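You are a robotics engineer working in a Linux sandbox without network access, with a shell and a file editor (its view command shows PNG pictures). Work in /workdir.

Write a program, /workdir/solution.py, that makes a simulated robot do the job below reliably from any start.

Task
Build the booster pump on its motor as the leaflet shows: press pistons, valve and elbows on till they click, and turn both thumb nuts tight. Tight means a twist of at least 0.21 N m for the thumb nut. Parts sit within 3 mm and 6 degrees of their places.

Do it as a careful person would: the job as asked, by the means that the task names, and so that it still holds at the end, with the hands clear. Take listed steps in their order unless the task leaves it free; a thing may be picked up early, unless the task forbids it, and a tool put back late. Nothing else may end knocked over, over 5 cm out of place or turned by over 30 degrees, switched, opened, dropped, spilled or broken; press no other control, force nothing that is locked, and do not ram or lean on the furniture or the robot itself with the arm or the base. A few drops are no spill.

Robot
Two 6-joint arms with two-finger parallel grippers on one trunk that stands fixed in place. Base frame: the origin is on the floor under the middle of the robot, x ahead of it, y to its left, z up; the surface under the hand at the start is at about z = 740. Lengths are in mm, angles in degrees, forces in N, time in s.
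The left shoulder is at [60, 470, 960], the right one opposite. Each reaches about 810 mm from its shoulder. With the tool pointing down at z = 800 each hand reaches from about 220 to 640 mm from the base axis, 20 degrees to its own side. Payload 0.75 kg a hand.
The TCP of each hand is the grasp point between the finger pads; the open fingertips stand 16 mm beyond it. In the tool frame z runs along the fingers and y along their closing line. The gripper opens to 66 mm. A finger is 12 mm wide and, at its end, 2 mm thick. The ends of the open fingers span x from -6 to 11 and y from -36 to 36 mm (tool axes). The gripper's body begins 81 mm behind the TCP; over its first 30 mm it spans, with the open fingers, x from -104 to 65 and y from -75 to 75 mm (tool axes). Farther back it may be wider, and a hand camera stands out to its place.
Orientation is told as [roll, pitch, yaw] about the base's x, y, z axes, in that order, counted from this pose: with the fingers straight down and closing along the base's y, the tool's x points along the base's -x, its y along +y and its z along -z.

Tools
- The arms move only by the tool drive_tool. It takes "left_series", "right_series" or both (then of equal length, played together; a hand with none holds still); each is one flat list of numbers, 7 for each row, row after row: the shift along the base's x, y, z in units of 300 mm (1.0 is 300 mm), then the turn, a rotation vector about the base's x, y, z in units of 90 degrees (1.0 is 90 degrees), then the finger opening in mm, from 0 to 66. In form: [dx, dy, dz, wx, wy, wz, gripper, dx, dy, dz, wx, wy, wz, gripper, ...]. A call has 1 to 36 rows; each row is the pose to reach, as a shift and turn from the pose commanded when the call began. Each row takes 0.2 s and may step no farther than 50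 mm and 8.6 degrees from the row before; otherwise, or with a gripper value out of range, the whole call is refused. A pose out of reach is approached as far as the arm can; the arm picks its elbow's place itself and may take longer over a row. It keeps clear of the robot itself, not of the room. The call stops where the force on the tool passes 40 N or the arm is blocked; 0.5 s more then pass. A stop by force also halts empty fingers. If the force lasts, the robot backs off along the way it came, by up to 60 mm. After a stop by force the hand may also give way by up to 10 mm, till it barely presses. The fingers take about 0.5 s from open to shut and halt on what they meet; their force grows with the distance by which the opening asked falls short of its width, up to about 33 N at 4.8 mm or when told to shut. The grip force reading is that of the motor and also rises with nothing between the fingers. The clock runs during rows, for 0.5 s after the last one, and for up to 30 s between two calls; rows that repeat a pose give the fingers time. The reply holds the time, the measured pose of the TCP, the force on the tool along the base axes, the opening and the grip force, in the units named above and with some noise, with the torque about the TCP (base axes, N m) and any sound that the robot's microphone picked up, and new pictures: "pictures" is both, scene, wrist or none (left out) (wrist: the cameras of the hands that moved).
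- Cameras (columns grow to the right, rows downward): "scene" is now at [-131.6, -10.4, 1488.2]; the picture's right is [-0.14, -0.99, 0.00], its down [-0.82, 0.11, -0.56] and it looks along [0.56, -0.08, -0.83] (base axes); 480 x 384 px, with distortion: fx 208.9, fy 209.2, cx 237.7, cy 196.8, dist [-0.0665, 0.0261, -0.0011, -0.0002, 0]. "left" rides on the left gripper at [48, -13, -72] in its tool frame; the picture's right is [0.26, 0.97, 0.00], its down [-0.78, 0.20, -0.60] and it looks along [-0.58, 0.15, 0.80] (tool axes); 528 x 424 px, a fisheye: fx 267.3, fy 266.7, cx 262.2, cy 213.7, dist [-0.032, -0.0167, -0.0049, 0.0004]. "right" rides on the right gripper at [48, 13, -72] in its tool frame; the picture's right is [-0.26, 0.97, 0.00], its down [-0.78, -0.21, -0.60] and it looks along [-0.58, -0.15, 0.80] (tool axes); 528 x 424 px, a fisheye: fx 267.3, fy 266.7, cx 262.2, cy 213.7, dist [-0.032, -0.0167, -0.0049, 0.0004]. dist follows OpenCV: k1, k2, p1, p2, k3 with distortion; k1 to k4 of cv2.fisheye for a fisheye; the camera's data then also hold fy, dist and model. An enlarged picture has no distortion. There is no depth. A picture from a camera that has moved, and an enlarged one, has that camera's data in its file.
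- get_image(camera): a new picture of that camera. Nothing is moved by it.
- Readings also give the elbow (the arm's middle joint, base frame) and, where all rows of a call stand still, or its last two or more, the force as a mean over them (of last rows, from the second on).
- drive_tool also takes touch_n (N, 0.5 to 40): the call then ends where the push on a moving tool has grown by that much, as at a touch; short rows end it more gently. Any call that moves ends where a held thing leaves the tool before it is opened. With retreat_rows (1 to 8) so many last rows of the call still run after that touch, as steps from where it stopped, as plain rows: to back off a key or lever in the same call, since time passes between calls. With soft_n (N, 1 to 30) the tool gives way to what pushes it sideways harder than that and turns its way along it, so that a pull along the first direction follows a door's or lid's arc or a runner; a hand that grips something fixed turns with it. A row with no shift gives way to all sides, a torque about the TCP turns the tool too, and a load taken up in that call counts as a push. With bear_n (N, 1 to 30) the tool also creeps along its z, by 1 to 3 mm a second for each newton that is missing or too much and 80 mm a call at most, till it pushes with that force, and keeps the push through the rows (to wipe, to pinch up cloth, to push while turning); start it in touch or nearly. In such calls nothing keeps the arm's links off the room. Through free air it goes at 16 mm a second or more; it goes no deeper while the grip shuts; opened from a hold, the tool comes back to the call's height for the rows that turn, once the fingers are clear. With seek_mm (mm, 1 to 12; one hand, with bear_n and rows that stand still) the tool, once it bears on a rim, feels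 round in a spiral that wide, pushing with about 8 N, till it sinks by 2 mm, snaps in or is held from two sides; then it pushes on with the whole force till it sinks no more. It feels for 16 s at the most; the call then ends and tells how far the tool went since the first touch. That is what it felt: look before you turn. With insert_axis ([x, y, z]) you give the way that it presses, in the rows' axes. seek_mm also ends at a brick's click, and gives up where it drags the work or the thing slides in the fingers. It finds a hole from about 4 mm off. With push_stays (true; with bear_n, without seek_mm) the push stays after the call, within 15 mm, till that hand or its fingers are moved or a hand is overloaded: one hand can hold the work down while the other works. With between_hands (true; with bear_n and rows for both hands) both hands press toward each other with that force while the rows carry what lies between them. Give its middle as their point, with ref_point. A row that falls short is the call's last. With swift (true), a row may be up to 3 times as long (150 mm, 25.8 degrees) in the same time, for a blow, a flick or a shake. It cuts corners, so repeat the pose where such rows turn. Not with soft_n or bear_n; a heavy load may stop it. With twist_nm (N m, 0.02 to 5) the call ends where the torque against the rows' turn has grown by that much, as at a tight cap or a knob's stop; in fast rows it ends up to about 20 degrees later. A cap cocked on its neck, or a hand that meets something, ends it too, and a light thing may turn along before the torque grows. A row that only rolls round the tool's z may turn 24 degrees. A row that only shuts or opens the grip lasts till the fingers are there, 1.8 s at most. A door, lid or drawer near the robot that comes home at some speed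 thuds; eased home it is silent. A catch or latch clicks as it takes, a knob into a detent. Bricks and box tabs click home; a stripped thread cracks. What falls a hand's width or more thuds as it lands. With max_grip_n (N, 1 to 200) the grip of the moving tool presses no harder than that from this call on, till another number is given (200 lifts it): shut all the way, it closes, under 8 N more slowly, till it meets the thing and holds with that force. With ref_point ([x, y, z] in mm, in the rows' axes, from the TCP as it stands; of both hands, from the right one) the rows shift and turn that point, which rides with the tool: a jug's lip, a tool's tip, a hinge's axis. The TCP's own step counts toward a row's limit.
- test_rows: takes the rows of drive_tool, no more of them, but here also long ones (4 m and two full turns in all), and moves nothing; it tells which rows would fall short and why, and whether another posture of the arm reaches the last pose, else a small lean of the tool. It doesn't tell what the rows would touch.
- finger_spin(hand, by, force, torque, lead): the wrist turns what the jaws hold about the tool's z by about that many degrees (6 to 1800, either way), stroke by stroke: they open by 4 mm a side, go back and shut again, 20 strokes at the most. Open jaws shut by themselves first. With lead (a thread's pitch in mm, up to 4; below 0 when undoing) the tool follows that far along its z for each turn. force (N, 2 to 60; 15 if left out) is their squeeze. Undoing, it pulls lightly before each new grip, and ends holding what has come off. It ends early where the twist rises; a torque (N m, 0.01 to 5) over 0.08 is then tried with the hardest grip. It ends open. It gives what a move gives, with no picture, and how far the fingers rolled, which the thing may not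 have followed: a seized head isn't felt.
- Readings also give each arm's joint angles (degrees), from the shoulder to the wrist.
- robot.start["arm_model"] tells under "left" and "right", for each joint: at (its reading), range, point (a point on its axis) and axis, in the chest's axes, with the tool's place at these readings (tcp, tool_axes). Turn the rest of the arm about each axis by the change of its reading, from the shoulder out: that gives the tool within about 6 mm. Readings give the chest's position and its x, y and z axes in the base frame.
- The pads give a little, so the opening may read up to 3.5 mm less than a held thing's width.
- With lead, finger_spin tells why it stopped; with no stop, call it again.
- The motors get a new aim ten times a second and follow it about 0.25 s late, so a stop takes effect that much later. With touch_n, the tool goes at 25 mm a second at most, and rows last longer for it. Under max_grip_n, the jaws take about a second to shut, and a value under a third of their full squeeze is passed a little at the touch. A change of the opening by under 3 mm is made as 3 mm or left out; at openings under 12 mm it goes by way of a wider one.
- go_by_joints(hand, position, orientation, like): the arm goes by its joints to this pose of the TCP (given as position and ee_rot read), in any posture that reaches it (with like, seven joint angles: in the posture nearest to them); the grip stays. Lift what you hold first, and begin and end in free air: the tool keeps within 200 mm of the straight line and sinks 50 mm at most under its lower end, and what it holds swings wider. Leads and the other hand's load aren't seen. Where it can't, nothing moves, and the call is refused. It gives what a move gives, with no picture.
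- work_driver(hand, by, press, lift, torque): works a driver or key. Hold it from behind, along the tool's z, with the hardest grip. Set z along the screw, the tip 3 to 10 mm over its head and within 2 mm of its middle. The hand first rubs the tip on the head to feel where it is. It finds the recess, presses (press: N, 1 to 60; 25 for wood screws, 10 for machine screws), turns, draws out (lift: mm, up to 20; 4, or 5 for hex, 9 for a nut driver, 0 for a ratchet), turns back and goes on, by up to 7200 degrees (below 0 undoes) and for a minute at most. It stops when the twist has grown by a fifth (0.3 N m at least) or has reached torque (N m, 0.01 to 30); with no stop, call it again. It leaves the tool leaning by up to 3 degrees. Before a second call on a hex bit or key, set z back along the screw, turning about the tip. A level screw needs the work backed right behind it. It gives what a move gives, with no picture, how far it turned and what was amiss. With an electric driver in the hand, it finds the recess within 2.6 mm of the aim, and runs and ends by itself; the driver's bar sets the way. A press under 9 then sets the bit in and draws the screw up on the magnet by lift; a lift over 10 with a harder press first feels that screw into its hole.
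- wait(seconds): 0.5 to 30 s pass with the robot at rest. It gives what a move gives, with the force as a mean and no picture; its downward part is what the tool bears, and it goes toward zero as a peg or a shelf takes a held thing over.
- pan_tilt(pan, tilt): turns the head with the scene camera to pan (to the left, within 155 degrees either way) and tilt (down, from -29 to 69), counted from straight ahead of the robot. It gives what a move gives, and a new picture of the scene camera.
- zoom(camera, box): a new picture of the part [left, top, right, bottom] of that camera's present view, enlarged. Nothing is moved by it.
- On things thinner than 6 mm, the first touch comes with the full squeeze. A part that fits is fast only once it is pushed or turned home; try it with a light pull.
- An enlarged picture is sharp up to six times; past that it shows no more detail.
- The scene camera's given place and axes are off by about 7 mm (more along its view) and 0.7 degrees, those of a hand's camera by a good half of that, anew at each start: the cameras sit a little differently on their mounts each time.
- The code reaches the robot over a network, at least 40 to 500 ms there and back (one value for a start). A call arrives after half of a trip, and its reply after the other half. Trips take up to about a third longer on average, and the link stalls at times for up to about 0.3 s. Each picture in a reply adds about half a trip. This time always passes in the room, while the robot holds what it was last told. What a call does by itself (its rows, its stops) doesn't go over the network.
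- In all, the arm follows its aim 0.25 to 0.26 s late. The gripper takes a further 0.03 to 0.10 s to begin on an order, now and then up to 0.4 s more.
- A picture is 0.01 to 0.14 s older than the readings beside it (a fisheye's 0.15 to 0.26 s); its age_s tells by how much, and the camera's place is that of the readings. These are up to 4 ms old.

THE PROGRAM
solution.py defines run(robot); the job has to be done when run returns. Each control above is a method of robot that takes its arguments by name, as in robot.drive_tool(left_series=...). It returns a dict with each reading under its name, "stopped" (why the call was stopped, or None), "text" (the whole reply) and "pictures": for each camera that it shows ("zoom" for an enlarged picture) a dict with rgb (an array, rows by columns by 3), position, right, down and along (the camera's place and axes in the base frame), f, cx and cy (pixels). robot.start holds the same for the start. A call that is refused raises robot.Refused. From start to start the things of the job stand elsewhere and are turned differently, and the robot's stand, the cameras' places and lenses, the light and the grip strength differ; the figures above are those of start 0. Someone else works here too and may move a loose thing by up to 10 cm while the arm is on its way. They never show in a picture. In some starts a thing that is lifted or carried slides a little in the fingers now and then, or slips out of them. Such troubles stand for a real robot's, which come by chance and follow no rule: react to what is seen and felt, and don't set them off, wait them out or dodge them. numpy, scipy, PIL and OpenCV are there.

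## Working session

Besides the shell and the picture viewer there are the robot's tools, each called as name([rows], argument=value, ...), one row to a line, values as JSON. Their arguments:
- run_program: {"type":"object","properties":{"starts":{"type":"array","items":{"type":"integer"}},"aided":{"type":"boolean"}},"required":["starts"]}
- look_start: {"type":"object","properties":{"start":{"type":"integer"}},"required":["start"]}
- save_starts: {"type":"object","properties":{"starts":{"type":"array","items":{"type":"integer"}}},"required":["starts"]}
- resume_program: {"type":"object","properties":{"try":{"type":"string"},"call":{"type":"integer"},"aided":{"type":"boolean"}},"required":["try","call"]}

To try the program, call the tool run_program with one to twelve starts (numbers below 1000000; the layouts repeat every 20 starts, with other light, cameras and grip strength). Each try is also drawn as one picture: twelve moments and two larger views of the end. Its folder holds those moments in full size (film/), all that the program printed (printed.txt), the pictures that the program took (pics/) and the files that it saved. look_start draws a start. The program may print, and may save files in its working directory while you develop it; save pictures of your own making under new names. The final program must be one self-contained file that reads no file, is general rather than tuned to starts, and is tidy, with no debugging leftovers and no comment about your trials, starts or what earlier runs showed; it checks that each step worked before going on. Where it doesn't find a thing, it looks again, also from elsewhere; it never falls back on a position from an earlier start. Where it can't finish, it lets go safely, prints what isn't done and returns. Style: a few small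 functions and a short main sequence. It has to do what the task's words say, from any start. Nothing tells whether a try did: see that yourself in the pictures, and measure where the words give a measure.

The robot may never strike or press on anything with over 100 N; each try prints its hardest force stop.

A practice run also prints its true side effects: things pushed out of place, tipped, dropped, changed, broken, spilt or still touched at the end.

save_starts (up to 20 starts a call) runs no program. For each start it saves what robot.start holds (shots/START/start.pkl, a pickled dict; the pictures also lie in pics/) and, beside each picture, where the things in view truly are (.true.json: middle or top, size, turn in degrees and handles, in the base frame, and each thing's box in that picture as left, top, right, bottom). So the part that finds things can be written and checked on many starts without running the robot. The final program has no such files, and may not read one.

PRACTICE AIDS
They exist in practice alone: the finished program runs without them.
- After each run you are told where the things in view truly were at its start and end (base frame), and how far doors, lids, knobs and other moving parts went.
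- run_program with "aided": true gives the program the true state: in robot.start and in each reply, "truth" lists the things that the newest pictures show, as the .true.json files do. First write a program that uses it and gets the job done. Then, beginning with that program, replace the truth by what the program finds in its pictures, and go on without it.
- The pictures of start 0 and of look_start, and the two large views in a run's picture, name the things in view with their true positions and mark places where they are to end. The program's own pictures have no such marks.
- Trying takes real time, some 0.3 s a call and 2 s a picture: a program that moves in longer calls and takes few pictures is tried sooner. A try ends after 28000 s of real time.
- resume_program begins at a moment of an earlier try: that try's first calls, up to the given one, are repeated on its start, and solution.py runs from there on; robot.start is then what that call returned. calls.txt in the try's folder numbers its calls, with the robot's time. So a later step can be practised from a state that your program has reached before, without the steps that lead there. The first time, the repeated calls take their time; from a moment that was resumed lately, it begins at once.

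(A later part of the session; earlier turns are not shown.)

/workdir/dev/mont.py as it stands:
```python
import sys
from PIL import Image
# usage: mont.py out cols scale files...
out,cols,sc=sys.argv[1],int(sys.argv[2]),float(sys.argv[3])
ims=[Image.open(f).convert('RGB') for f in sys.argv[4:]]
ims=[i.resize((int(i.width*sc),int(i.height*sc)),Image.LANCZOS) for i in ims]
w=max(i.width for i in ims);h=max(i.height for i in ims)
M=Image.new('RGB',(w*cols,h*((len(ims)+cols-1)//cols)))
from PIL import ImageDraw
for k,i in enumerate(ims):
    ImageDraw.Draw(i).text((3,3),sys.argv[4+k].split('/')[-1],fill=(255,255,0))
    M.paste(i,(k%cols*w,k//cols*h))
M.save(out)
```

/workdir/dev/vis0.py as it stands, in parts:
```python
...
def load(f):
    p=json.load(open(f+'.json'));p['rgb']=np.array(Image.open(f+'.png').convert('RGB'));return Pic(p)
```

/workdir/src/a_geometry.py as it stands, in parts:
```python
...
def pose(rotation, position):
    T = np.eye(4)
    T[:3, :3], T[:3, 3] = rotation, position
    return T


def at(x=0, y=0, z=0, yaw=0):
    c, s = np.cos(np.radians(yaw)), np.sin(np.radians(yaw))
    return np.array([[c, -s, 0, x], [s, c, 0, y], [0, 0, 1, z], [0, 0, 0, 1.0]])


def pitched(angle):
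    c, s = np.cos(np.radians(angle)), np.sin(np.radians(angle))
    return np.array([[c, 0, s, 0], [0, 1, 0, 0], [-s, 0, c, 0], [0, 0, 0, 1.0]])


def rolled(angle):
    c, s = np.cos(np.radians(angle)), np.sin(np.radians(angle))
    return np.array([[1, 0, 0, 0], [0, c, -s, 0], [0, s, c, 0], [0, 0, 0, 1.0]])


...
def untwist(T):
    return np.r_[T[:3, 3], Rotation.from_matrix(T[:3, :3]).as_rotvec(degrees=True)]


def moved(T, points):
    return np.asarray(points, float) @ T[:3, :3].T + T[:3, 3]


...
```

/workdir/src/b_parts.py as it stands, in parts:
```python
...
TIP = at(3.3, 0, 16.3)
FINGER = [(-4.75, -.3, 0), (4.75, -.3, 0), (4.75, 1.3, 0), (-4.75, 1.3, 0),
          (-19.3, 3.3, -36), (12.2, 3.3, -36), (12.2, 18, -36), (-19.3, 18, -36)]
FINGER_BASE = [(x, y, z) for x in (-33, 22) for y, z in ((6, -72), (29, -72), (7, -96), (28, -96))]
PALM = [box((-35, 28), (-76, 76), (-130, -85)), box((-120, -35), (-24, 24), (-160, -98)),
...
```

```bash
cd /workdir && cat dev/base1.py && cat dev/kin0.py && cat solution.py | head -150
```

```text
import numpy as np, cv2, pickle, time
from scipy.spatial.transform import Rotation as Rot
R0=np.diag([-1.,1,-1])
def rot(rpy): return Rot.from_euler('xyz',rpy,degrees=True).as_matrix()@R0
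def lean(az,a): return rot([0,-a,az])
def pose(R,p):
    T=np.eye(4);T[:3,:3]=R;T[:3,3]=p;return T
def camT(c): return pose(np.array([c['right'],c['down'],c['along']]).T,c['position'])
LOG=[]
def proj(c,T,P):
    x,y,z=(np.linalg.inv(T)@np.r_[P,1])[:3]
    r=np.hypot(x,y);th=np.arctan2(r,z);k=c['dist'];td=th*(1+k[0]*th**2+k[1]*th**4+k[2]*th**6+k[3]*th**8)
    return c['cx']+c['f']*td*x/r,c['cy']+c['fy']*td*y/r
class Arm:
    def __init__(s,robot,side):
        s.r=robot;s.side=side;s.last=robot.start
        s.p=np.array(robot.start[side+'_position']);s.R=rot(robot.start[side+'_ee_rot']);s.g=66
        s.lens=robot.start['pictures'][side];s.mount=np.linalg.inv(s.T())@camT(s.lens)
        s.sh=np.array([60,470 if side=='left' else -470])
    def T(s): return pose(rot(s.last[s.side+'_ee_rot']),s.last[s.side+'_position'])
    def az(s,p): return np.degrees(np.arctan2(p[1]-s.sh[1],p[0]-s.sh[0]))
    def go(s,p,R=None,g=None,hold=1,step=30,quiet=False,**kw):
        p=np.array(p,float);R=s.R if R is None else R;g=s.g if g is None else g
        d=p-s.p;w=Rot.from_matrix(R@s.R.T).as_rotvec(degrees=True)
        n=int(max(1,np.ceil(np.linalg.norm(d)/step),np.ceil(np.linalg.norm(w)/8)))
        rows=[]
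        for i in range(1,n+1): rows+=list(d*i/n/300)+list(w*i/n/90)+[g]
        rows+=rows[-7:]*hold
        o=s.r.drive_tool(**{s.side+'_series':[float(x) for x in rows]},**kw)
        s.p=p;s.R=R;s.g=g;s.last=o
        LOG.append(dict(kind='move',side=s.side,cmd=pose(R,p),o={k:v for k,v in o.items() if k!='pictures'}))
        if not quiet: print(s.side,'cmd',p.round(1),'err',(np.array(o[s.side+'_position'])-p).round(1),Rot.from_matrix(s.T()[:3,:3]@R.T).as_rotvec(degrees=True).round(1),'F',o[s.side+'_ft_force'],o[s.side+'_joint angles'],o['stopped'],[k+str(v) for k,v in o.items() if 'reach' in k or 'sound' in k])
        return o
    def look(s,P,r):
        T=s.T()@s.mount
        pts=np.array([proj(s.lens,T,np.array(P)+r*d) for d in (T[:3,0],-T[:3,0],T[:3,1],-T[:3,1])])
        b=np.clip(np.r_[pts.min(0),pts.max(0)],0,[528,424,528,424])
        o=s.r.zoom(camera=s.side,box=[float(x) for x in b])
        LOG.append(dict(kind='pic',side=s.side,pic=o['pictures']['zoom'],T=s.T(),q=s.last[s.side+'_joint angles'],box=b,g=s.last[s.side+'_opening']))
        return o
import numpy as np,pickle
from scipy.spatial.transform import Rotation as Rot
R0=np.diag([-1.,1,-1])
def rot(rpy): return Rot.from_euler('xyz',rpy,degrees=True).as_matrix()@R0
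def pose(R,p):
    T=np.eye(4);T[:3,:3]=R;T[:3,3]=p;return T
class Chain:
    def __init__(s,start,side):
        m=start['arm_model'][side];i=[0,1,3,4,5,6]
        s.at=np.array(m['at'])[i];s.pt=np.array(m['point'])[i]+[0,0,960];s.ax=np.array(m['axis'])[i];s.ax/=np.linalg.norm(s.ax,axis=1)[:,None]
        s.T0=pose(Rot.from_matrix(np.array(m['tool_axes']).T).as_matrix(),np.array(m['tcp'])+[0,0,960])
    def fk(s,q):
        T=np.eye(4);A=[];P=[]
        for k in range(6):
            A.append(T[:3,:3]@s.ax[k]);P.append(T[:3,:3]@s.pt[k]+T[:3,3])
            R=Rot.from_rotvec(s.ax[k]*(q[k]-s.at[k]),degrees=True).as_matrix()
            T=T@pose(R,s.pt[k]-R@s.pt[k])
        T=T@s.T0;A=np.array(A);P=np.array(P)
        return T,np.vstack([np.cross(A,T[:3,3]-P).T*np.pi/180,A.T])
    def ik(s,T,q):
        q=np.array(q,float)
        for _ in range(20):
            F,J=s.fk(q);e=np.r_[T[:3,3]-F[:3,3],Rot.from_matrix(T[:3,:3]@F[:3,:3].T).as_rotvec(degrees=True)]
            q+=np.linalg.solve(J,e)
        return q
import numpy as np, cv2, pickle, time
from scipy.spatial.transform import Rotation as Rot
R0=np.diag([-1.,1,-1])
def rot(rpy): return Rot.from_euler('xyz',rpy,degrees=True).as_matrix()@R0
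def lean(az,a): return rot([0,-a,az])
def pose(R,p):
    T=np.eye(4);T[:3,:3]=R;T[:3,3]=p;return T
def camT(c): return pose(np.array([c['right'],c['down'],c['along']]).T,c['position'])
LOG=[]
def proj(c,T,P):
    x,y,z=(np.linalg.inv(T)@np.r_[P,1])[:3]
    r=np.hypot(x,y);th=np.arctan2(r,z);k=c['dist'];td=th*(1+k[0]*th**2+k[1]*th**4+k[2]*th**6+k[3]*th**8)
    return c['cx']+c['f']*td*x/r,c['cy']+c['fy']*td*y/r
class Arm:
    def __init__(s,robot,side):
        s.r=robot;s.side=side;s.last=robot.start
        s.p=np.array(robot.start[side+'_position']);s.R=rot(robot.start[side+'_ee_rot']);s.g=66
        s.lens=robot.start['pictures'][side];s.mount=np.linalg.inv(s.T())@camT(s.lens)
        s.sh=np.array([60,470 if side=='left' else -470])
    def T(s): return pose(rot(s.last[s.side+'_ee_rot']),s.last[s.side+'_position'])
    def az(s,p): return np.degrees(np.arctan2(p[1]-s.sh[1],p[0]-s.sh[0]))
    def go(s,p,R=None,g=None,hold=1,step=30,quiet=False,**kw):
        p=np.array(p,float);R=s.R if R is None else R;g=s.g if g is None else g
        d=p-s.p;w=Rot.from_matrix(R@s.R.T).as_rotvec(degrees=True)
        n=int(max(1,np.ceil(np.linalg.norm(d)/step),np.ceil(np.linalg.norm(w)/8)))
        rows=[]
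        for i in range(1,n+1): rows+=list(d*i/n/300)+list(w*i/n/90)+[g]
        rows+=rows[-7:]*hold
        o=s.r.drive_tool(**{s.side+'_series':[float(x) for x in rows]},**kw)
        s.p=p;s.R=R;s.g=g;s.last=o
        LOG.append(dict(kind='move',side=s.side,cmd=pose(R,p),o={k:v for k,v in o.items() if k!='pictures'}))
        if not quiet: print(s.side,'cmd',p.round(1),'err',(np.array(o[s.side+'_position'])-p).round(1),Rot.from_matrix(s.T()[:3,:3]@R.T).as_rotvec(degrees=True).round(1),'F',o[s.side+'_ft_force'],o[s.side+'_joint angles'],o['stopped'],[k+str(v) for k,v in o.items() if 'reach' in k or 'sound' in k])
        return o
    def look(s,P,r):
        T=s.T()@s.mount
        pts=np.array([proj(s.lens,T,np.array(P)+r*d) for d in (T[:3,0],-T[:3,0],T[:3,1],-T[:3,1])])
        b=np.clip(np.r_[pts.min(0),pts.max(0)],0,[528,424,528,424])
        o=s.r.zoom(camera=s.side,box=[float(x) for x in b])
        LOG.append(dict(kind='pic',side=s.side,pic=o['pictures']['zoom'],T=s.T(),q=s.last[s.side+'_joint angles'],box=b,g=s.last[s.side+'_opening']))
        return o
def tag(t): LOG[-1]['tag']=t
def szoom(robot,box,t):
    o=robot.zoom(camera='scene',box=box);LOG.append(dict(kind='pic',side='scene',pic=o['pictures']['zoom'],tag=t,o={k:v for k,v in o.items() if k!='pictures'}))
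def run(robot):
    L=Arm(robot,'left');R=Arm(robot,'right');Q=dict(quiet=True)
    L.go([300,200,1000],lean(-50,45),**Q)
    G=np.array([400,-110,1020.])
    R.go(G,lean(45,0),**Q)
    L.go([340,60,990],lean(-65,50),**Q)
    for yaw,g in((25,66),(25,14),(115,14),(70,40),(-20,40),(-65,14)):
        R.go(G,lean(yaw,0),g=g,hold=4,**Q)
        L.look(G+[0,0,50],110);tag('see');LOG[-1].update(Tr=R.T(),qr=R.last['right_joint angles'],gr=R.last['right_opening'])
        L.look(G+[0,0,0],35);tag('see');LOG[-1].update(Tr=R.T(),qr=R.last['right_joint angles'],gr=R.last['right_opening'])
    L.go([300,300,900],lean(-40,0),**Q)
    R.go([380,-150,880],lean(45,0),**Q)
    for A in (R,L):
        for g in (66,40,14,0):
            A.go(A.p,g=g,hold=5,**Q);A.look((A.T()@[0,0,0,1])[:3],55 if g>30 else 35);tag('own')
        A.go(A.p,g=66,hold=3,**Q)
    parts=dict(bearing=(345,-252,750,22),wobble=(484,-285,752,32),head=(452,-212,760,65),piston=(295,-254,749,18),valve=(343,-200,750,20),nut=(347,-304,751,25),elbow=(410,-293,761,35),
       housing=(312,335,754,65),diaphragm=(314,231,756,65),vplate=(438,337,754,65),gasket=(440,233,753,65))
    for n,(x,y,z,r) in parts.items():
        A=R if y<0 else L;P=np.array([x,y,z],float);az=A.az(P)
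        for daz,a,back,h in((0,0,0,62),(55,15,15,58),(-55,25,25,58)):
            u=np.array([np.cos(np.radians(az+daz)),np.sin(np.radians(az+daz)),0])
            A.go(np.r_[(P-back*u)[:2],754+h+(20 if A is R else 0)],lean(az+daz,a),**Q)
            A.look(P,r+12);tag(n)
    pickle.dump(LOG,open('log.pkl','wb'))
    L.go([300,300,900],lean(-40,0),**Q)
    M=np.array([400,9,851.]);az=R.az(M);u=np.array([np.cos(np.radians(az)),np.sin(np.radians(az)),0])
    R.go(M-150*u+[0,0,30],lean(az,45),g=0,**Q)
    R.go(M-75*u+[0,0,-40],lean(az,45))
    o=R.go(M-20*u+[0,0,-40],lean(az,45),touch_n=20);print([t for t in o['truth'] if 'motor' in t['name']])
    R.go(R.p-60*u)
```

```bash
cd /workdir && ls runs/002_start0/pics runs/005_start0 shots/0 shots/0/pics; python3 dev/mont.py /tmp/a.png 2 1.4 runs/002_start0/pics/009*.png runs/002_start0/pics/010*.png runs/002_start0/pics/011*.png start0/pics/000_scene.png; python3 -c "
import pickle
s=pickle.load(open('shots/0/start.pkl','rb'))
print(s.keys());print(s['text'][:1500]);print(s['arm_model']);print({k:(v if k!='rgb' else v.shape) for k,v in s['pictures']['scene'].items()});print({k:(v if k!='rgb' else v.shape) for k,v in s['pictures']['right'].items()})
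"
```

```text
runs/002_start0/pics:
000_left.json
000_left.png
000_right.json
000_right.png
000_scene.json
000_scene.png
003_zoom.json
003_zoom.png
004_zoom.json
004_zoom.png
006_zoom.json
006_zoom.png
007_zoom.json
007_zoom.png
008_zoom.json
008_zoom.png
009_zoom.json
009_zoom.png
010_zoom.json
010_zoom.png
011_zoom.json
011_zoom.png
012_left.json
012_left.png
014_left.json
014_left.png

runs/005_start0:
calls.txt
film
film.png
log.pkl
pics
printed.txt
solution.py

shots/0:
pics
start.pkl

shots/0/pics:
000_left.json
000_left.png
000_left.true.json
000_right.json
000_right.png
000_right.true.json
000_scene.json
000_scene.png
000_scene.true.json
dict_keys(['stopped', 'text', 'clock', 'left_position', 'left_ee_rot', 'left_ft_force', 'left_torque', 'left_opening', 'left_grasp_force', 'left_joint angles', 'left_elbow', 'right_position', 'right_ee_rot', 'right_ft_force', 'right_torque', 'right_opening', 'right_grasp_force', 'right_joint angles', 'right_elbow', 'chest position', 'chest axes', 'head pan, tilt', 'pictures', 'arm_model'])
clock: 0.0
left_position: [324.0, 140.0, 1028.3]
left_ee_rot: [0.7, 0.6, -0.1]
left_ft_force: [0.2, 1.2, 0.3]
left_torque: [-0.01, -0.01, -0.02]
left_opening: 66.1
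left_grasp_force: 0.0
left_joint angles: [51.3, 13.2, 0.0, 78.8, 0.0, 89.0, 51.1]
left_elbow: [139.0, 370.8, 1239.1]
right_position: [308.5, -172.4, 1104.1]
right_ee_rot: [-0.7, 0.4, 0.2]
right_ft_force: [0.1, 0.4, 0.4]
right_torque: [-0.03, -0.03, -0.02]
right_opening: 66.1
right_grasp_force: 0.0
right_joint angles: [50.2, 6.9, 0.0, 72.9, -0.1, 101.0, 49.9]
right_elbow: [121.1, -396.9, 1251.1]
chest position: [-0.0, 0.1, 959.9]
chest axes: [[1.0, 0.0004, 0.0], [-0.0004, 1.0, 0.0], [0.0, 0.0, 1.0]]
head pan, tilt: [-7.9, 55.6]
{'left': {'at': [51.33, 13.18, 0.01, 78.85, 0.03, 88.96, 51.14], 'range': [[-175.0, 175.0], [-104.0, 70.0], [0.0, 0.0], [2.0, 178.0], [-175.0, 175.0], [-105.0, 126.0], [-175.0, 175.0]], 'point': [[60.0, 470.0, -48.0], [60.0, 470.0, 0.0], [60.0, 470.0, 0.0], [139.0, 371.3, 278.5], [263.8, 215.3, 271.5], [326.3, 137.3, 267.9], [325.1, 138.6, 163.2]], 'axis': [[0.0, 0.0, -1.0], [0.7808, 0.6248, 0.0], [0.0, 0.0, 0.0], [0.7808, 0.6248, 0.0], [-0.6244, 0.7803, 0.0353], [0.7808, 0.6248, -0.0005], [0.0111, -0.0131, 0.9999]], 'slides': [False, False, False, False, False, False, False], 'tcp': [324.1, 139.9, 68.2], 'tool_axes': [[-0.9999, 0.0025, 0.0103], [0.0026, 0.9999, 0.013], [-0.0103, 0.0131, -0.9999]]}, 'right': {'at': [50.19, 6.9, 0.01, 72.9, -0.09, 101.03, 49.9], 'range': [[-175.0, 175.0], [-104.0, 70.0], [0.0, 0.0], [2.0, 178.0], [-175.0, 175.0], [-105.0, 126.0], [-175.0, 175.0]], 'point': [[60.0, -470.0, -48.1], [60.0, -470.0, 0.0], [60.0, -470.0, 0.0], [120.9, -396.9, 290.7], [247.0, -245.7, 326.1], [310.0, -170.1, 343.8], [309.1, -171.4, 239.1]], 'axis': [[0.0, 0.0, 1.0], [-0.7682, 0.6403, 0.0], [0.0, 0.0, 0.0], [-0.7682, 0.6403, 0.0], [0.6301, 0.756, 0.1771], [-0.768, 0.6405, -0.0015], [-0.008, -0.012, -0.9999]], 'slides': [False, False, False,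 False, False, False, False], 'tcp': [308.4, -172.5, 144.1], 'tool_axes': [[-1.0, -0.0038, 0.0073], [-0.0039, 0.9999, -0.012], [-0.0072, -0.012, -0.9999]]}}
{'position': array([-131.6,  -10.4, 1488.2]), 'right': array([-0.1362, -0.9907,  0.    ]), 'down': array([-0.8174,  0.1124, -0.565 ]), 'along': array([ 0.5597, -0.077 , -0.8251]), 'f': 208.9, 'cx': 237.7, 'cy': 196.8, 'fy': 209.2, 'dist': array([-0.0665,  0.0261, -0.0011, -0.0002,  0.    ]), 'model': 'radial', 'age_s': 0.045, 'rgb': (384, 480, 3)}
{'position': array([ 260.9, -159.3, 1176.8]), 'right': array([ 0.252 ,  0.9677, -0.0131]), 'down': array([ 0.7816, -0.1955,  0.5924]), 'along': array([ 0.5707, -0.1595, -0.8056]), 'f': 267.3, 'cx': 262.2, 'cy': 213.7, 'fy': 266.7, 'dist': array([-0.032 , -0.0167, -0.0049,  0.0004]), 'model': 'fisheye', 'age_s': 0.223, 'rgb': (424, 528, 3)}
```

View /tmp/a.png

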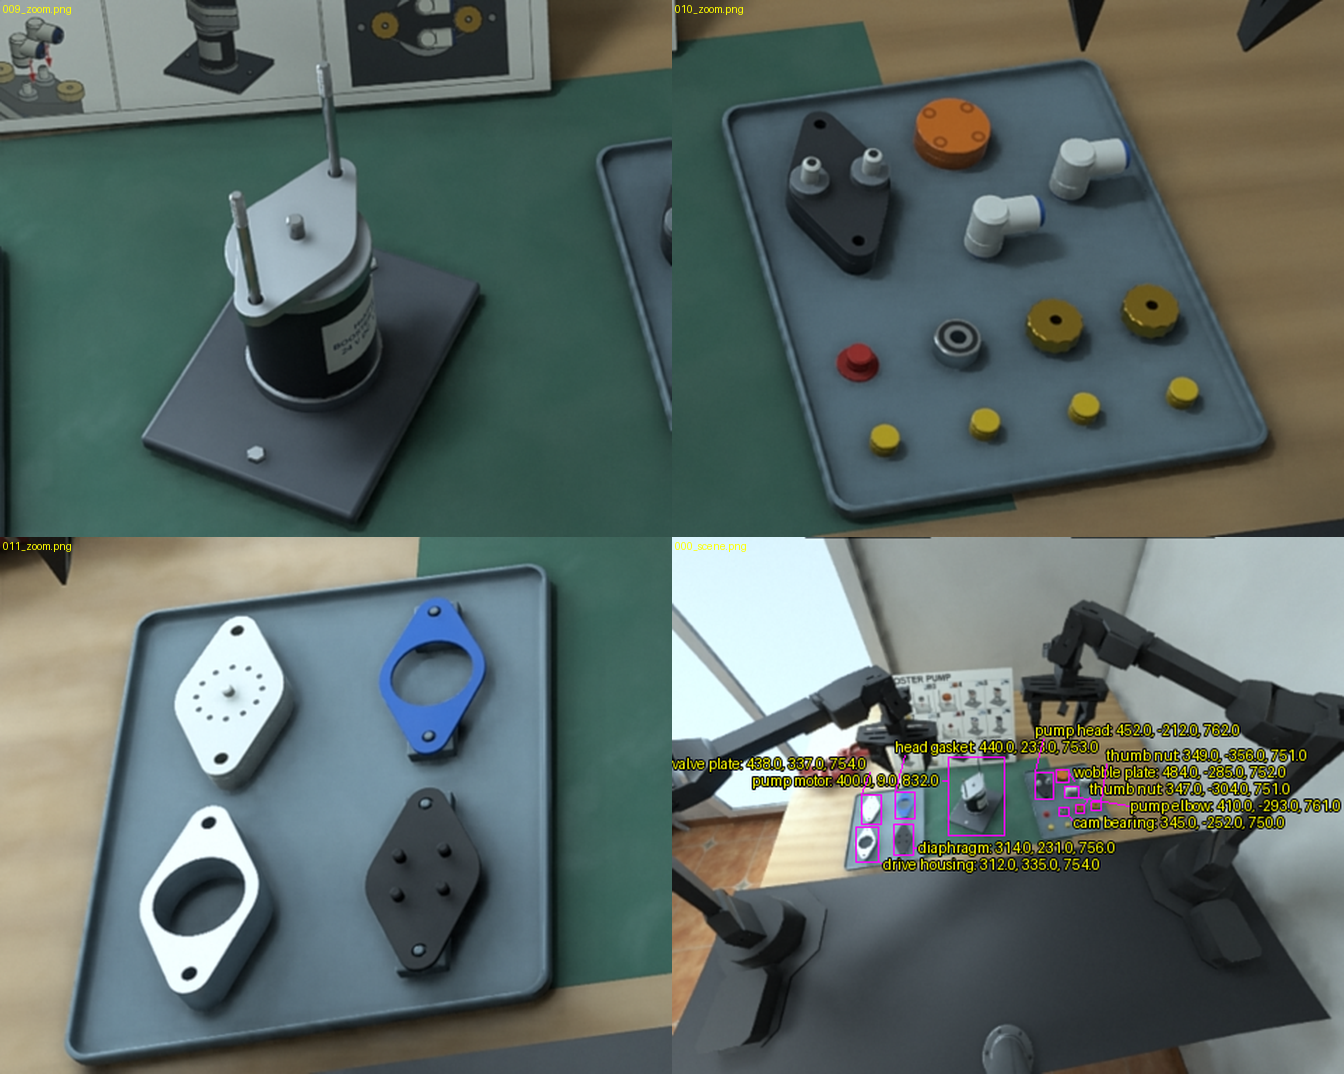

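```bash
cd /workdir && python3 dev/mont.py /tmp/a.png 2 1.4 runs/002_start0/pics/003*.png runs/002_start0/pics/006*.png runs/002_start0/pics/007*.png runs/002_start0/pics/008*.png; cat shots/0/pics/000_scene.true.json | head -c 2500; cat dev/m4.py dev/m7.py
```

```text
{"time_s": 0.0, "things": [{"name": "pump motor", "centre": [400.0, 9.0, 832.0], "size": [160.0, 120.0, 185.0], "yaw": -31.0, "tilt": 0, "foot_top_z": [740.0, 925.0], "box": [197, 157, 237, 213]}, {"name": "cam bearing", "centre": [345.0, -252.0, 750.0], "size": [24.0, 24.0, 12.0], "yaw": 2.0, "tilt": 0, "foot_top_z": [744.0, 756.0], "box": [276, 193, 283, 199]}, {"name": "wobble plate", "centre": [484.0, -285.0, 752.0], "size": [41.0, 41.0, 16.0], "yaw": 2.0, "tilt": 0, "foot_top_z": [744.0, 760.0], "box": [274, 166, 283, 175]}, {"name": "drive housing", "centre": [312.0, 335.0, 754.0], "size": [104.0, 56.0, 20.0], "yaw": 1.0, "tilt": 0, "foot_top_z": [744.0, 764.0], "box": [131, 207, 147, 232]}, {"name": "diaphragm", "centre": [314.0, 231.0, 756.0], "size": [104.0, 56.0, 9.0], "yaw": 1.0, "tilt": 0, "foot_top_z": [752.0, 761.0], "box": [158, 205, 172, 227]}, {"name": "valve plate", "centre": [438.0, 337.0, 754.0], "size": [104.0, 56.0, 20.0], "yaw": 1.0, "tilt": 0, "foot_top_z": [744.0, 764.0], "box": [135, 184, 149, 205]}, {"name": "head gasket", "centre": [440.0, 233.0, 753.0], "size": [104.0, 56.0, 2.0], "yaw": 1.0, "tilt": 0, "foot_top_z": [752.0, 754.0], "box": [159, 182, 173, 201]}, {"name": "pump head", "centre": [452.0, -212.0, 762.0], "size": [104.0, 56.0, 37.0], "yaw": 2.0, "tilt": 0, "foot_top_z": [744.0, 781.0], "box": [259, 168, 272, 187]}, {"name": "piston", "centre": [293.0, -202.0, 749.0], "size": [14.0, 14.0, 10.0], "yaw": -88.0, "tilt": 0, "foot_top_z": [744.0, 754.0]}, {"name": "piston",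 "centre": [295.0, -254.0, 749.0], "size": [14.0, 14.0, 10.0], "yaw": -88.0, "tilt": 0, "foot_top_z": [744.0, 754.0]}, {"name": "piston", "centre": [297.0, -306.0, 749.0], "size": [14.0, 14.0, 10.0], "yaw": -88.0, "tilt": 0, "foot_top_z": [744.0, 754.0]}, {"name": "piston", "centre": [299.0, -358.0, 749.0], "size": [14.0, 14.0, 10.0], "yaw": -88.0, "tilt": 0, "foot_top_z": [744.0, 754.0]}, {"name": "outlet valve", "centre": [343.0, -200.0, 750.0], "size": [22.0, 22.0, 12.0], "yaw": -88.0, "tilt": 0, "foot_top_z": [744.0, 755.0]}, {"name": "thumb nut", "centre": [347.0, -304.0, 751.0], "size": [29.0, 29.0, 14.0], "yaw": 92.0, "tilt": 0, "foot_top_z": [744.0, 758.0], "box": [288, 191, 294, 197]}, {"name": "pump elbow", "centre": [410.0, -293.0, 761.0], "size": [38.0, 20.0, 34.0], "yaw": -88.0, "tilt": 0, "foot_top_z": [744.0, 778.0], "box": [280, 178, 290, 186]}, {"name": "thumb nut", "centre": [349.0, -356.0, 751.0], "size": [29.0, 29.0, 14.0], "yaw": 92from vis0 import *
from kin0 import Chain
from scipy.optimize import least_squares
st=pickle.load(open('../shots/0/start.pkl','rb'))
L=pickle.load(open('fits4.pkl','rb'))
C={s:Chain(st,s) for s in('left','right')};I={'left':0,'right':12}
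def tool(x,side,T,q):
    c=C[side];qq=c.ik(T,np.array(q)[[0,1,3,4,5,6]]);return c.fk(qq+x[I[side]:I[side]+6])[0]
def cam(x,side,T,q,Cam): return tool(x,side,T,q)@inv(T)@Cam@twist(x[I[side]+6:I[side]+12])
if __name__=='__main__':
    for e in L: e['qq']=C[e['side']].ik(e['T'],np.array(e['q'])[[0,1,3,4,5,6]])
    def res(x,full=False):
        M=flat(400+x[24],9+x[25],851+x[26],-31+x[27]);r=[]
        for e in L:
            i=I[e['side']];r.append(untwist(inv(M)@C[e['side']].fk(e['qq']+x[i:i+6])[0]@inv(e['T'])@e['C']@twist(x[i+6:i+12])@e['M']))
        r=np.array(r)
        if full: return r
        return np.r_[(r/[.3,.3,.3,.15,.15,.15]).ravel(),x[:24]/np.tile([3]*9+[.3]*3,2),x[24:]/[20,20,20,5]]
    x=least_squares(res,np.zeros(28),loss='soft_l1').x;r=res(x,True);print(x[:12],x[12:24],x[24:],r[:20].std(0),r[20:].std(0),sep='\n')
    np.save('cal0.npy',x)
# finger dims from side views and own views
from m4 import *
import vis0,importlib.util
G={};exec(open('../src/a_geometry.py').read()+open('../src/b_parts.py').read(),G)
x=np.load('cal0.npy')
L=[e for e in pickle.load(open('../runs/005_start0/log.pkl','rb')) if e['kind']=='pic' and e['tag'] in('see','own')]
class W:
    def __init__(s,c,lines):
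        s.h=G['Hull'](c);c=np.array(c);s.P=np.vstack([c[i]+np.outer((np.arange(n)+.5)/n,c[j]-c[i]) for i,j,n in lines]);s.t=np.vstack([np.tile((c[j]-c[i])/np.linalg.norm(c[j]-c[i]),(n,1)) for i,j,n in lines])
    def points(s,eye): return s.P,s.t
    def hides(s,P,eye): return s.h.hides(P,eye,-.1)
def make(D,g):
    c=np.array([[D[f'x{i}'],D[f'y{i}']+g/2,0 if i<4 else -36] for i in range(8)])
    return [W(c*[1,s,1],[(0,1,6),(1,2,2),(2,3,6),(0,4,24),(1,5,24),(2,6,24),(3,7,24)]) for s in(-1,1)]
D={f'{a}{i}':G['FINGER'][i][k] for i in range(8) for k,a in enumerate('xy')}
V=[]
for e in L:
    p=Pic(e['pic']);side=e['side']
    if e['tag']=='see': T=inv(cam(x,'left',e['T'],e['q'],p.T))@tool(x,'right',e['Tr'],e['qr'])@G['TIP'];g=e['gr']
    else: T=inv(cam(x,side,e['T'],e['q'],p.T))@tool(x,side,e['T'],e['q'])@G['TIP'];g=e['g']
    if g<5 or (e['tag']=='see' and p.f<800): continue
    T1,q=multi(p,make(D,g),T,n=4,sd=np.array([1,1,1,.1,.1,.1]),prior=np.array([3,3,3,.1,.1,.1]));V.append([p,T1,g,T,e['tag']+side])
pr=np.array([3,3,3,.05,.05,.05])
for R in(6,4,3,3,2,2):
    free=list(D);H=np.eye(16)*.3;b=np.zeros(16)
    for v in V:
        p,T,g,T0,_=v;m=make(D,g);T=pose(T0[:3,:3],T[:3,3]);T,_=fit(p,m,T,Rs=(R,R),prior=pr);v[1]=T
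        vi,P,q,n,d,gr,k=match(p,m,T,R);r=lambda T,P:((p.px(app(T,P))-q)*n).sum(1)
        r0=r(T,P);w=(gr>0)*np.minimum(gr/15,1)/(1+(r0/(R*.3))**2)**2
        J=np.array([(r(T@twist(e*1e-3),P)-r0)*1e3 for e in np.eye(6)]).T
        K=np.array([(r(T,points(make({**D,k:D[k]+.01},g),0)[0][vi])-r0)*100 for k in free]).T
        S=np.linalg.solve(J.T*w@J+np.diag(pr**-2.),J.T*w);K=K-J@(S@K);r0=r0-J@(S@r0);H+=K.T*w@K;b+=K.T@(w*r0)
    for k,dx in zip(free,-np.linalg.solve(H,b)): D[k]+=float(dx)
print([(round(D[f'x{i}'],2),round(D[f'y{i}'],2)) for i in range(8)])
for p,T,g,T0,t in V: print(t,g,round(fit(p,make(D,g),T,Rs=(2,))[1],2),untwist(inv(T0)@T))
save('/tmp/a.png',[draw(V[i][0],make(D,V[i][2]),V[i][1],1) for i in(3,6,7,8,9,11)],3)
```

View /tmp/a.png

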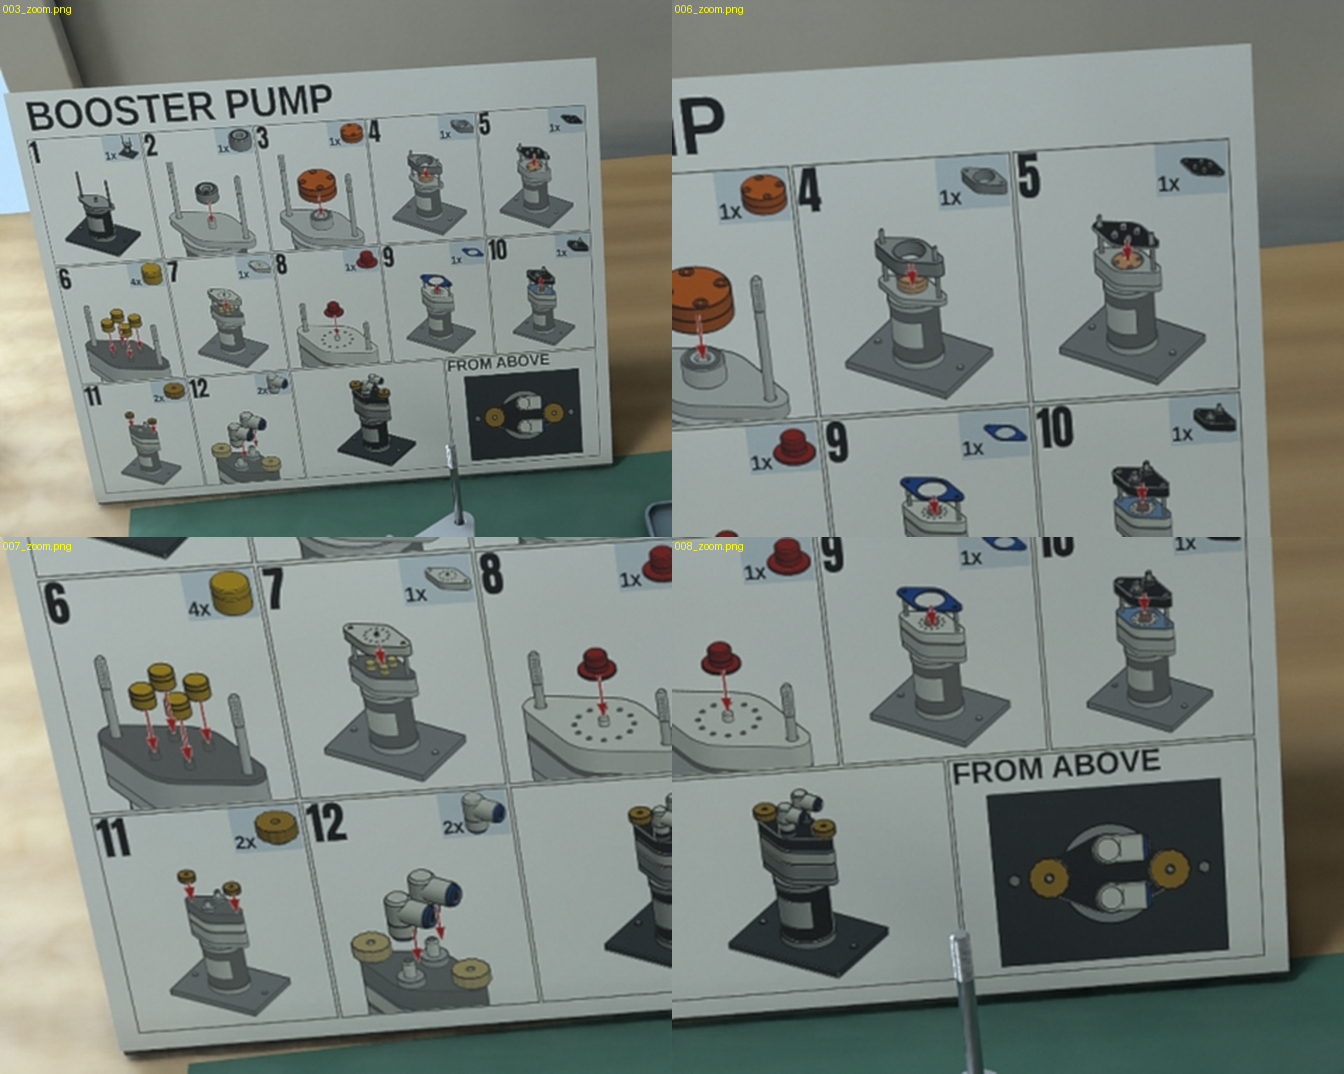

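```bash
cd /workdir && python3 - <<'E'
import re
s=open('src/b_parts.py').read()
a=s.index('FINGER = ');b=s.index('FINGER_BASE')
s=s[:a]+'''FINGER = [(-4.9, 0, 0), (4.85, 0, 0), (4.8, 1.8, 0), (-4.9, 1.75, 0),
          (-18.85, 3.8, -36), (11.85, 3.8, -36), (11.85, 17.9, -36), (-18.85, 17.8, -36)]
'''+s[b:]
open('src/b_parts.py','w').write(s)
E
cat > src/c_kinematics.py <<'E'
# ---------------------------------------------------------------- the arm's joints

UPPER_ARM, FOREARM, HAND = np.hypot(59.55, 300), 300, 200
CRANK = np.degrees(np.arctan2(59.55, 300))
LONGEST_REACH = 594
LOWEST, HIGHEST = np.array([[-170, -60, 15, -150, 14, -168], [170, 66, 160, 150, 120, 168]])
TOOL_AXES = pitched(90)
DOWN = pitched(180)


def leaning(heading, lean):
    """The tool's axes when its fingers point down and, by lean, toward a heading."""
    return at(yaw=heading) @ pitched(-lean) @ DOWN


class Linkage:
    """An arm's kinematics. The left arm's joints count mirrored."""

    def __init__(self, shoulder):
        self.shoulder = np.array(shoulder)
        self.sense = np.where([1, 0, 0, 1, 0, 1], -np.sign(shoulder[1]), 1)

    def forward(self, joints):
        waist, lift, elbow, roll, bend, spin = joints * self.sense
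        return (at(*self.shoulder, waist) @ pitched(lift) @ at(59.55, 0, 300) @ pitched(elbow - 90) @ at(FOREARM)
                @ rolled(roll) @ pitched(bend) @ at(HAND) @ rolled(spin) @ TOOL_AXES)

    def inverse(self, T):
        wrist = T[:3, 3] - HAND * T[:3, 2] - self.shoulder
        reach = min(norm(wrist), UPPER_ARM + FOREARM - .01)
        waist = np.degrees(np.arctan2(wrist[1], wrist[0]))
        inner = np.arccos(np.clip((UPPER_ARM ** 2 + reach ** 2 - FOREARM ** 2) / (2 * UPPER_ARM * reach), -1, 1))
        outer = np.arccos(np.clip((reach ** 2 - UPPER_ARM ** 2 - FOREARM ** 2) / (2 * UPPER_ARM * FOREARM), -1, 1))
        lift = np.degrees(np.arctan2(norm(wrist[:2]), wrist[2]) - inner) - CRANK
        elbow = np.degrees(outer) + CRANK
        R = (at(yaw=waist) @ pitched(lift + elbow - 90)).T @ T @ TOOL_AXES.T
        hand = np.degrees([np.arctan2(R[1, 0], -R[2, 0]), np.arccos(np.clip(R[0, 0], -1, 1)), np.arctan2(R[0, 1], R[0, 2])])
        return np.r_[waist, lift, elbow, hand] * self.sense

    def jacobian(self, joints):
        """How the tool moves, in its own axes, for a degree at each joint."""
        back = inv(self.forward(joints))
        return np.array([small(back @ self.forward(joints + step)) for step in np.eye(6) * 1e-3]).T * 1e3

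    def heading(self, point):
        return np.degrees(np.arctan2(point[1] - self.shoulder[1], point[0] - self.shoulder[0]))


E
python3 - <<'E'
s=open('/workdir/src/a_geometry.py').read()
s=s.replace('''def moved(T, points):''','''def small(T):
    """Like untwist, for a pose that is hardly turned."""
    return np.r_[T[:3, 3], np.degrees([T[2, 1] - T[1, 2], T[0, 2] - T[2, 0], T[1, 0] - T[0, 1]]) / 2]


def carried(T):
    """Turns a small motion in a frame's axes into that of a frame which rides on it at T."""
    R, (x, y, z) = T[:3, :3].T, np.radians(T[:3, 3])
    return np.block([[R, R @ [[0, z, -y], [-z, 0, x], [y, -x, 0]]], [np.zeros((3, 3)), R]])


def moved(T, points):''')
open('/workdir/src/a_geometry.py','w').write(s)
E
cat > dev/k1.py <<'E'
import glob,pickle
for f in sorted(glob.glob('/workdir/src/[abc]_*.py')): exec(open(f).read())
np.set_printoptions(precision=3,suppress=True,linewidth=200)
def rd(o,s): return pose(Rotation.from_euler('xyz',o[s+'_ee_rot'],degrees=True).as_matrix(),o[s+'_position'])@DOWN
def camT(c): return pose(Rotation.from_matrix(np.array([c['right'],c['down'],c['along']]).T).as_matrix(),c['position'])
K={'left':Linkage((60,470,960)),'right':Linkage((60,-470,960))}
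if __name__=='__main__':
  for s in K:
    A=[];B=[];D=[]
    for n in range(20):
        st=pickle.load(open(f'/workdir/shots/{n}/start.pkl','rb'));m=st['arm_model'][s]
        Tm=pose(Rotation.from_matrix(np.array(m['tool_axes']).T).as_matrix(),np.array(m['tcp'])+[0,0,960])
        A.append(np.r_[m['point'][1],st['chest position'],K[s].inverse(Tm)-np.array(m['at'])[[0,1,3,4,5,6]]])
        B.append(untwist(inv(Tm)@camT(st['pictures'][s])));D.append(untwist(inv(Tm)@rd(st,s)))
    for X in(A,B,D): print(np.mean(X,0),np.std(X,0),sep='\n')
  L=pickle.load(open('/workdir/runs/004_start0/log.pkl','rb'))
  for s in K:
    E=[];Tq=[]
    for e in L:
        if e['kind']!='move' or e['side']!=s: continue
        T=rd(e['o'],s);q=K[s].inverse(T);c=K[s].inverse(e['cmd']);J=K[s].jacobian(q)
        F=T[:3,:3].T@e['o'][s+'_ft_force'];M=T[:3,:3].T@e['o'][s+'_torque']
        tau=(J[:3].T@F/1000+np.radians(J[3:].T@M))*180/np.pi
        if abs(q-c).max()<3: E.append(q-c);Tq.append(tau)
    E=np.array(E);Tq=np.array(Tq);print(s,len(E))
    for j in range(6):
        p=np.polyfit(E[:,j],Tq[:,j],1);print(j,p,np.std(np.polyval(p,E[:,j])-Tq[:,j]).round(3),E[:,j].min().round(2),E[:,j].max().round(2))
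E
python3 dev/k1.py
```

```text
[ 60.    470.      0.     -0.02    0.035 960.03    0.01   -0.009  -0.039  -0.038   0.02    0.053]
[0.    0.    0.    0.093 0.091 0.071 0.005 0.011 0.016 0.003 0.009 0.005]
[ 47.996 -12.703 -73.459 -31.154 -23.992  72.432]
[0.537 0.607 0.412 0.048 0.066 0.051]
[ 0.01   0.005 -0.01  -0.001  0.009 -0.015]
[0.1   0.112 0.089 0.032 0.028 0.029]
[  60.    -470.       0.      -0.02     0.035  960.03     0.008   -0.01    -0.037   -0.03     0.011    0.052]
[0.    0.    0.    0.093 0.091 0.071 0.005 0.008 0.013 0.006 0.009 0.007]
[ 48.204  12.759 -72.593 -25.681 -33.38  100.793]
[0.401 0.396 0.137 0.058 0.073 0.054]
[-0.005  0.035  0.015 -0.006 -0.021  0.003]
[0.081 0.131 0.091 0.029 0.03  0.034]
left 9
0 [1.097 0.332] 0.171 -0.56 -0.2
1 [0.04  0.251] 0.326 -0.47 2.19
2 [0.039 0.028] 1.321 -2.79 0.89
3 [ 0.019 -0.047] 0.053 0.19 2.17
4 [ 0.135 -0.128] 1.017 0.14 2.41
5 [0.044 0.042] 0.023 -2.16 -0.33
right 73
0 [0.487 0.08 ] 0.293 -0.54 -0.0
1 [-0.026  0.226] 0.442 -0.9 1.39
2 [ 1.118 -0.601] 0.832 -1.36 1.95
3 [ 0.014 -0.028] 0.087 -0.33 2.25
4 [-0.326  0.014] 0.631 -1.11 2.08
5 [-0.003 -0.001] 0.022 -2.38 0.2
```

```bash
cd /workdir && cat > dev/k2.py <<'E'
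from k1 import *
st=pickle.load(open('/workdir/shots/0/start.pkl','rb'))
for s in K:
    print(s,untwist(inv(rd(st,s))@camT(st['pictures'][s])))
    for r in('004','005'):
        B=np.array([untwist(inv(e['T'])@camT(e['pic'])) for e in pickle.load(open(f'/workdir/runs/{r}_start0/log.pkl','rb')) if e['kind']=='pic' and e['side']==s])
        print(len(B),B.mean(0),B.std(0))
E
cd dev && python3 k2.py; cd ..
cat src/a_geometry.py src/c_kinematics.py > solution.py; cat >> solution.py <<'E'
import pickle
def rd(o,s): return pose(Rotation.from_euler('xyz',o[s+'_ee_rot'],degrees=True).as_matrix(),o[s+'_position'])@DOWN
LOG=[]
class A:
    def __init__(s,robot,side):
        s.r=robot;s.side=side;s.K=Linkage((60,470 if side=='left' else -470,960));s.o=robot.start;s.cmd=s.K.inverse(rd(s.o,side));s.g=66
    def q(s): return s.K.inverse(rd(s.o,s.side))
    def play(s,qs,tag,**kw):
        T0=s.K.forward(s.cmd);rows=[]
        for q in qs:
            T=s.K.forward(q);rows+=[*(T[:3,3]-T0[:3,3])/300,*untwist(T@inv(T0))[3:]/90,s.g]
        s.o=s.r.drive_tool(**{s.side+'_series':[float(x) for x in rows]},**kw);s.cmd=np.array(qs[-1]);s.note(tag)
    def note(s,tag): LOG.append(dict(tag=tag,side=s.side,cmd=s.cmd.copy(),q=s.q(),o={k:v for k,v in s.o.items() if k not in('pictures',)}))
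    def go(s,q,tag,hold=0,**kw):
        n=int(np.ceil(abs(q-s.cmd).max()/3.0+1e-9));qs=[s.cmd+(q-s.cmd)*(i+1)/n for i in range(n)]+[q]*hold
        for i in range(0,len(qs),36): s.play(qs[i:i+36],tag,**kw)
    def wait(s,t,tag): s.o=s.r.wait(seconds=t);s.note(tag)
def run(robot):
    R=A(robot,'right');L=A(robot,'left')
    L.go(L.K.inverse(at(300,350,950)@leaning(-30,20)),'park')
    for name,T in(('far',at(500,-30,980)@leaning(55,35)),('near',at(330,-250,840)@leaning(70,20))):
        q=R.K.inverse(T);R.go(q,name+' go')
        for i in range(3): R.wait(.5,name+' still')
        R.wait(3,name+' still')
        for sg in(1,-1,1):
            for i in range(12): q=q+sg*.15;R.go(q,name+' ramp')
        for j in range(6):
            for d in(-2,2): q=q+d*np.eye(6)[j];R.go(q,name+f' joint{j}')
        for i in range(3):
            for d in(-15,-3,-3,20,3,-2):
                q=R.K.inverse(at(z=d)@R.K.forward(q));R.go(q,name+' updown')
    R.g=0;T=at(330,-120,790)@leaning(50,20);R.go(R.K.inverse(T),'over')
    R.go(R.K.inverse(at(z=-15)@T),'over')
    for i in range(22): R.go(R.K.inverse(at(z=-15-2*i)@T),'press')
    R.go(R.K.inverse(T),'up')
    R.go(R.K.inverse(at(z=-60)@T),'touch',touch_n=4)
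    R.play([R.cmd],'after touch');R.go(R.K.inverse(at(z=20)@R.K.forward(R.cmd)),'up20');R.go(R.K.inverse(at(z=-5)@R.K.forward(R.cmd)),'down5')
    R.play([R.cmd]*15,'bear',bear_n=10,insert_axis=[0,0,-1]);R.play([R.cmd],'after bear')
    R.go(R.K.inverse(at(z=30)@R.K.forward(R.cmd)),'up30')
    pickle.dump(LOG,open('log.pkl','wb'))
E
```

```text
left [ 47.546 -13.285 -73.474 -31.188 -23.903  72.503]
20 [ 47.499 -12.562 -73.189 -31.106 -23.949  72.429] [0.383 0.343 0.189 0.042 0.048 0.047]
28 [ 46.781 -12.673 -72.603 -31.2   -24.035  72.515] [1.024 0.363 0.88  0.099 0.11  0.07 ]
right [ 48.06   12.381 -72.523 -25.648 -33.253 100.794]
20 [ 48.424  12.448 -72.649 -25.717 -33.328 100.852] [0.264 0.196 0.187 0.053 0.051 0.071]
25 [ 48.485  12.47  -72.543 -25.724 -33.316 100.813] [0.378 0.248 0.229 0.098 0.081 0.036]
```

run_program(starts=[0])

```text
start 0: the program ran to its end; ended at 223 s after 175 calls; force stops 1, the hardest at 45 N; side effects: none; picture: runs/006_start0/film.png
truly, at the start (base frame, mm): pump motor middle [400.0, 9.0, 832.0], turned -31.0 degrees; cam bearing middle [345.0, -252.0, 750.0], turned 2.0 degrees; wobble plate middle [484.0, -285.0, 752.0], turned 2.0 degrees; drive housing middle [312.0, 335.0, 754.0], turned 1.0 degrees; diaphragm middle [314.0, 231.0, 756.0], turned 1.0 degrees; valve plate middle [438.0, 337.0, 754.0], turned 1.0 degrees; head gasket middle [440.0, 233.0, 753.0], turned 1.0 degrees; pump head middle [452.0, -212.0, 762.0], turned 2.0 degrees; piston middle [293.0, -202.0, 749.0], turned -88.0 degrees; piston middle [295.0, -254.0, 749.0], turned -88.0 degrees; piston middle [297.0, -306.0, 749.0], turned -88.0 degrees; piston middle [299.0, -358.0, 749.0], turned -88.0 degrees; outlet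 valve middle [343.0, -200.0, 750.0], turned -88.0 degrees; thumb nut middle [347.0, -304.0, 751.0], turned 92.0 degrees; pump elbow middle [410.0, -293.0, 761.0], turned -88.0 degrees; thumb nut middle [349.0, -356.0, 751.0], turned 92.0 degrees
truly, at the end (base frame, mm): pump motor middle [400.0, 9.0, 832.0], turned -31.0 degrees; cam bearing middle [345.0, -252.0, 750.0], turned 2.0 degrees; wobble plate middle [484.0, -285.0, 752.0], turned 2.0 degrees; drive housing middle [312.0, 335.0, 754.0], turned 1.0 degrees; diaphragm middle [314.0, 231.0, 756.0], turned 1.0 degrees; valve plate middle [438.0, 337.0, 754.0], turned 1.0 degrees; head gasket middle [440.0, 233.0, 753.0], turned 1.0 degrees; pump head middle [452.0, -212.0, 762.0], turned 2.0 degrees; piston middle [293.0, -202.0, 749.0], turned -88.0 degrees; piston middle [295.0, -254.0, 749.0], turned -88.0 degrees; piston middle [297.0, -306.0, 749.0], turned -88.0 degrees; outlet valve middle [343.0, -200.0, 750.0], turned -88.0 degrees; thumb nut middle [347.0, -304.0, 751.0], turned 92.0 degrees; pump elbow middle [410.0, -293.0, 761.0], turned -88.0 degrees; thumb nut middle [349.0, -356.0, 751.0], turned 92.0 degrees; pump elbow middle [442.0, -350.0, 761.0], turned -88.0 degrees
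```

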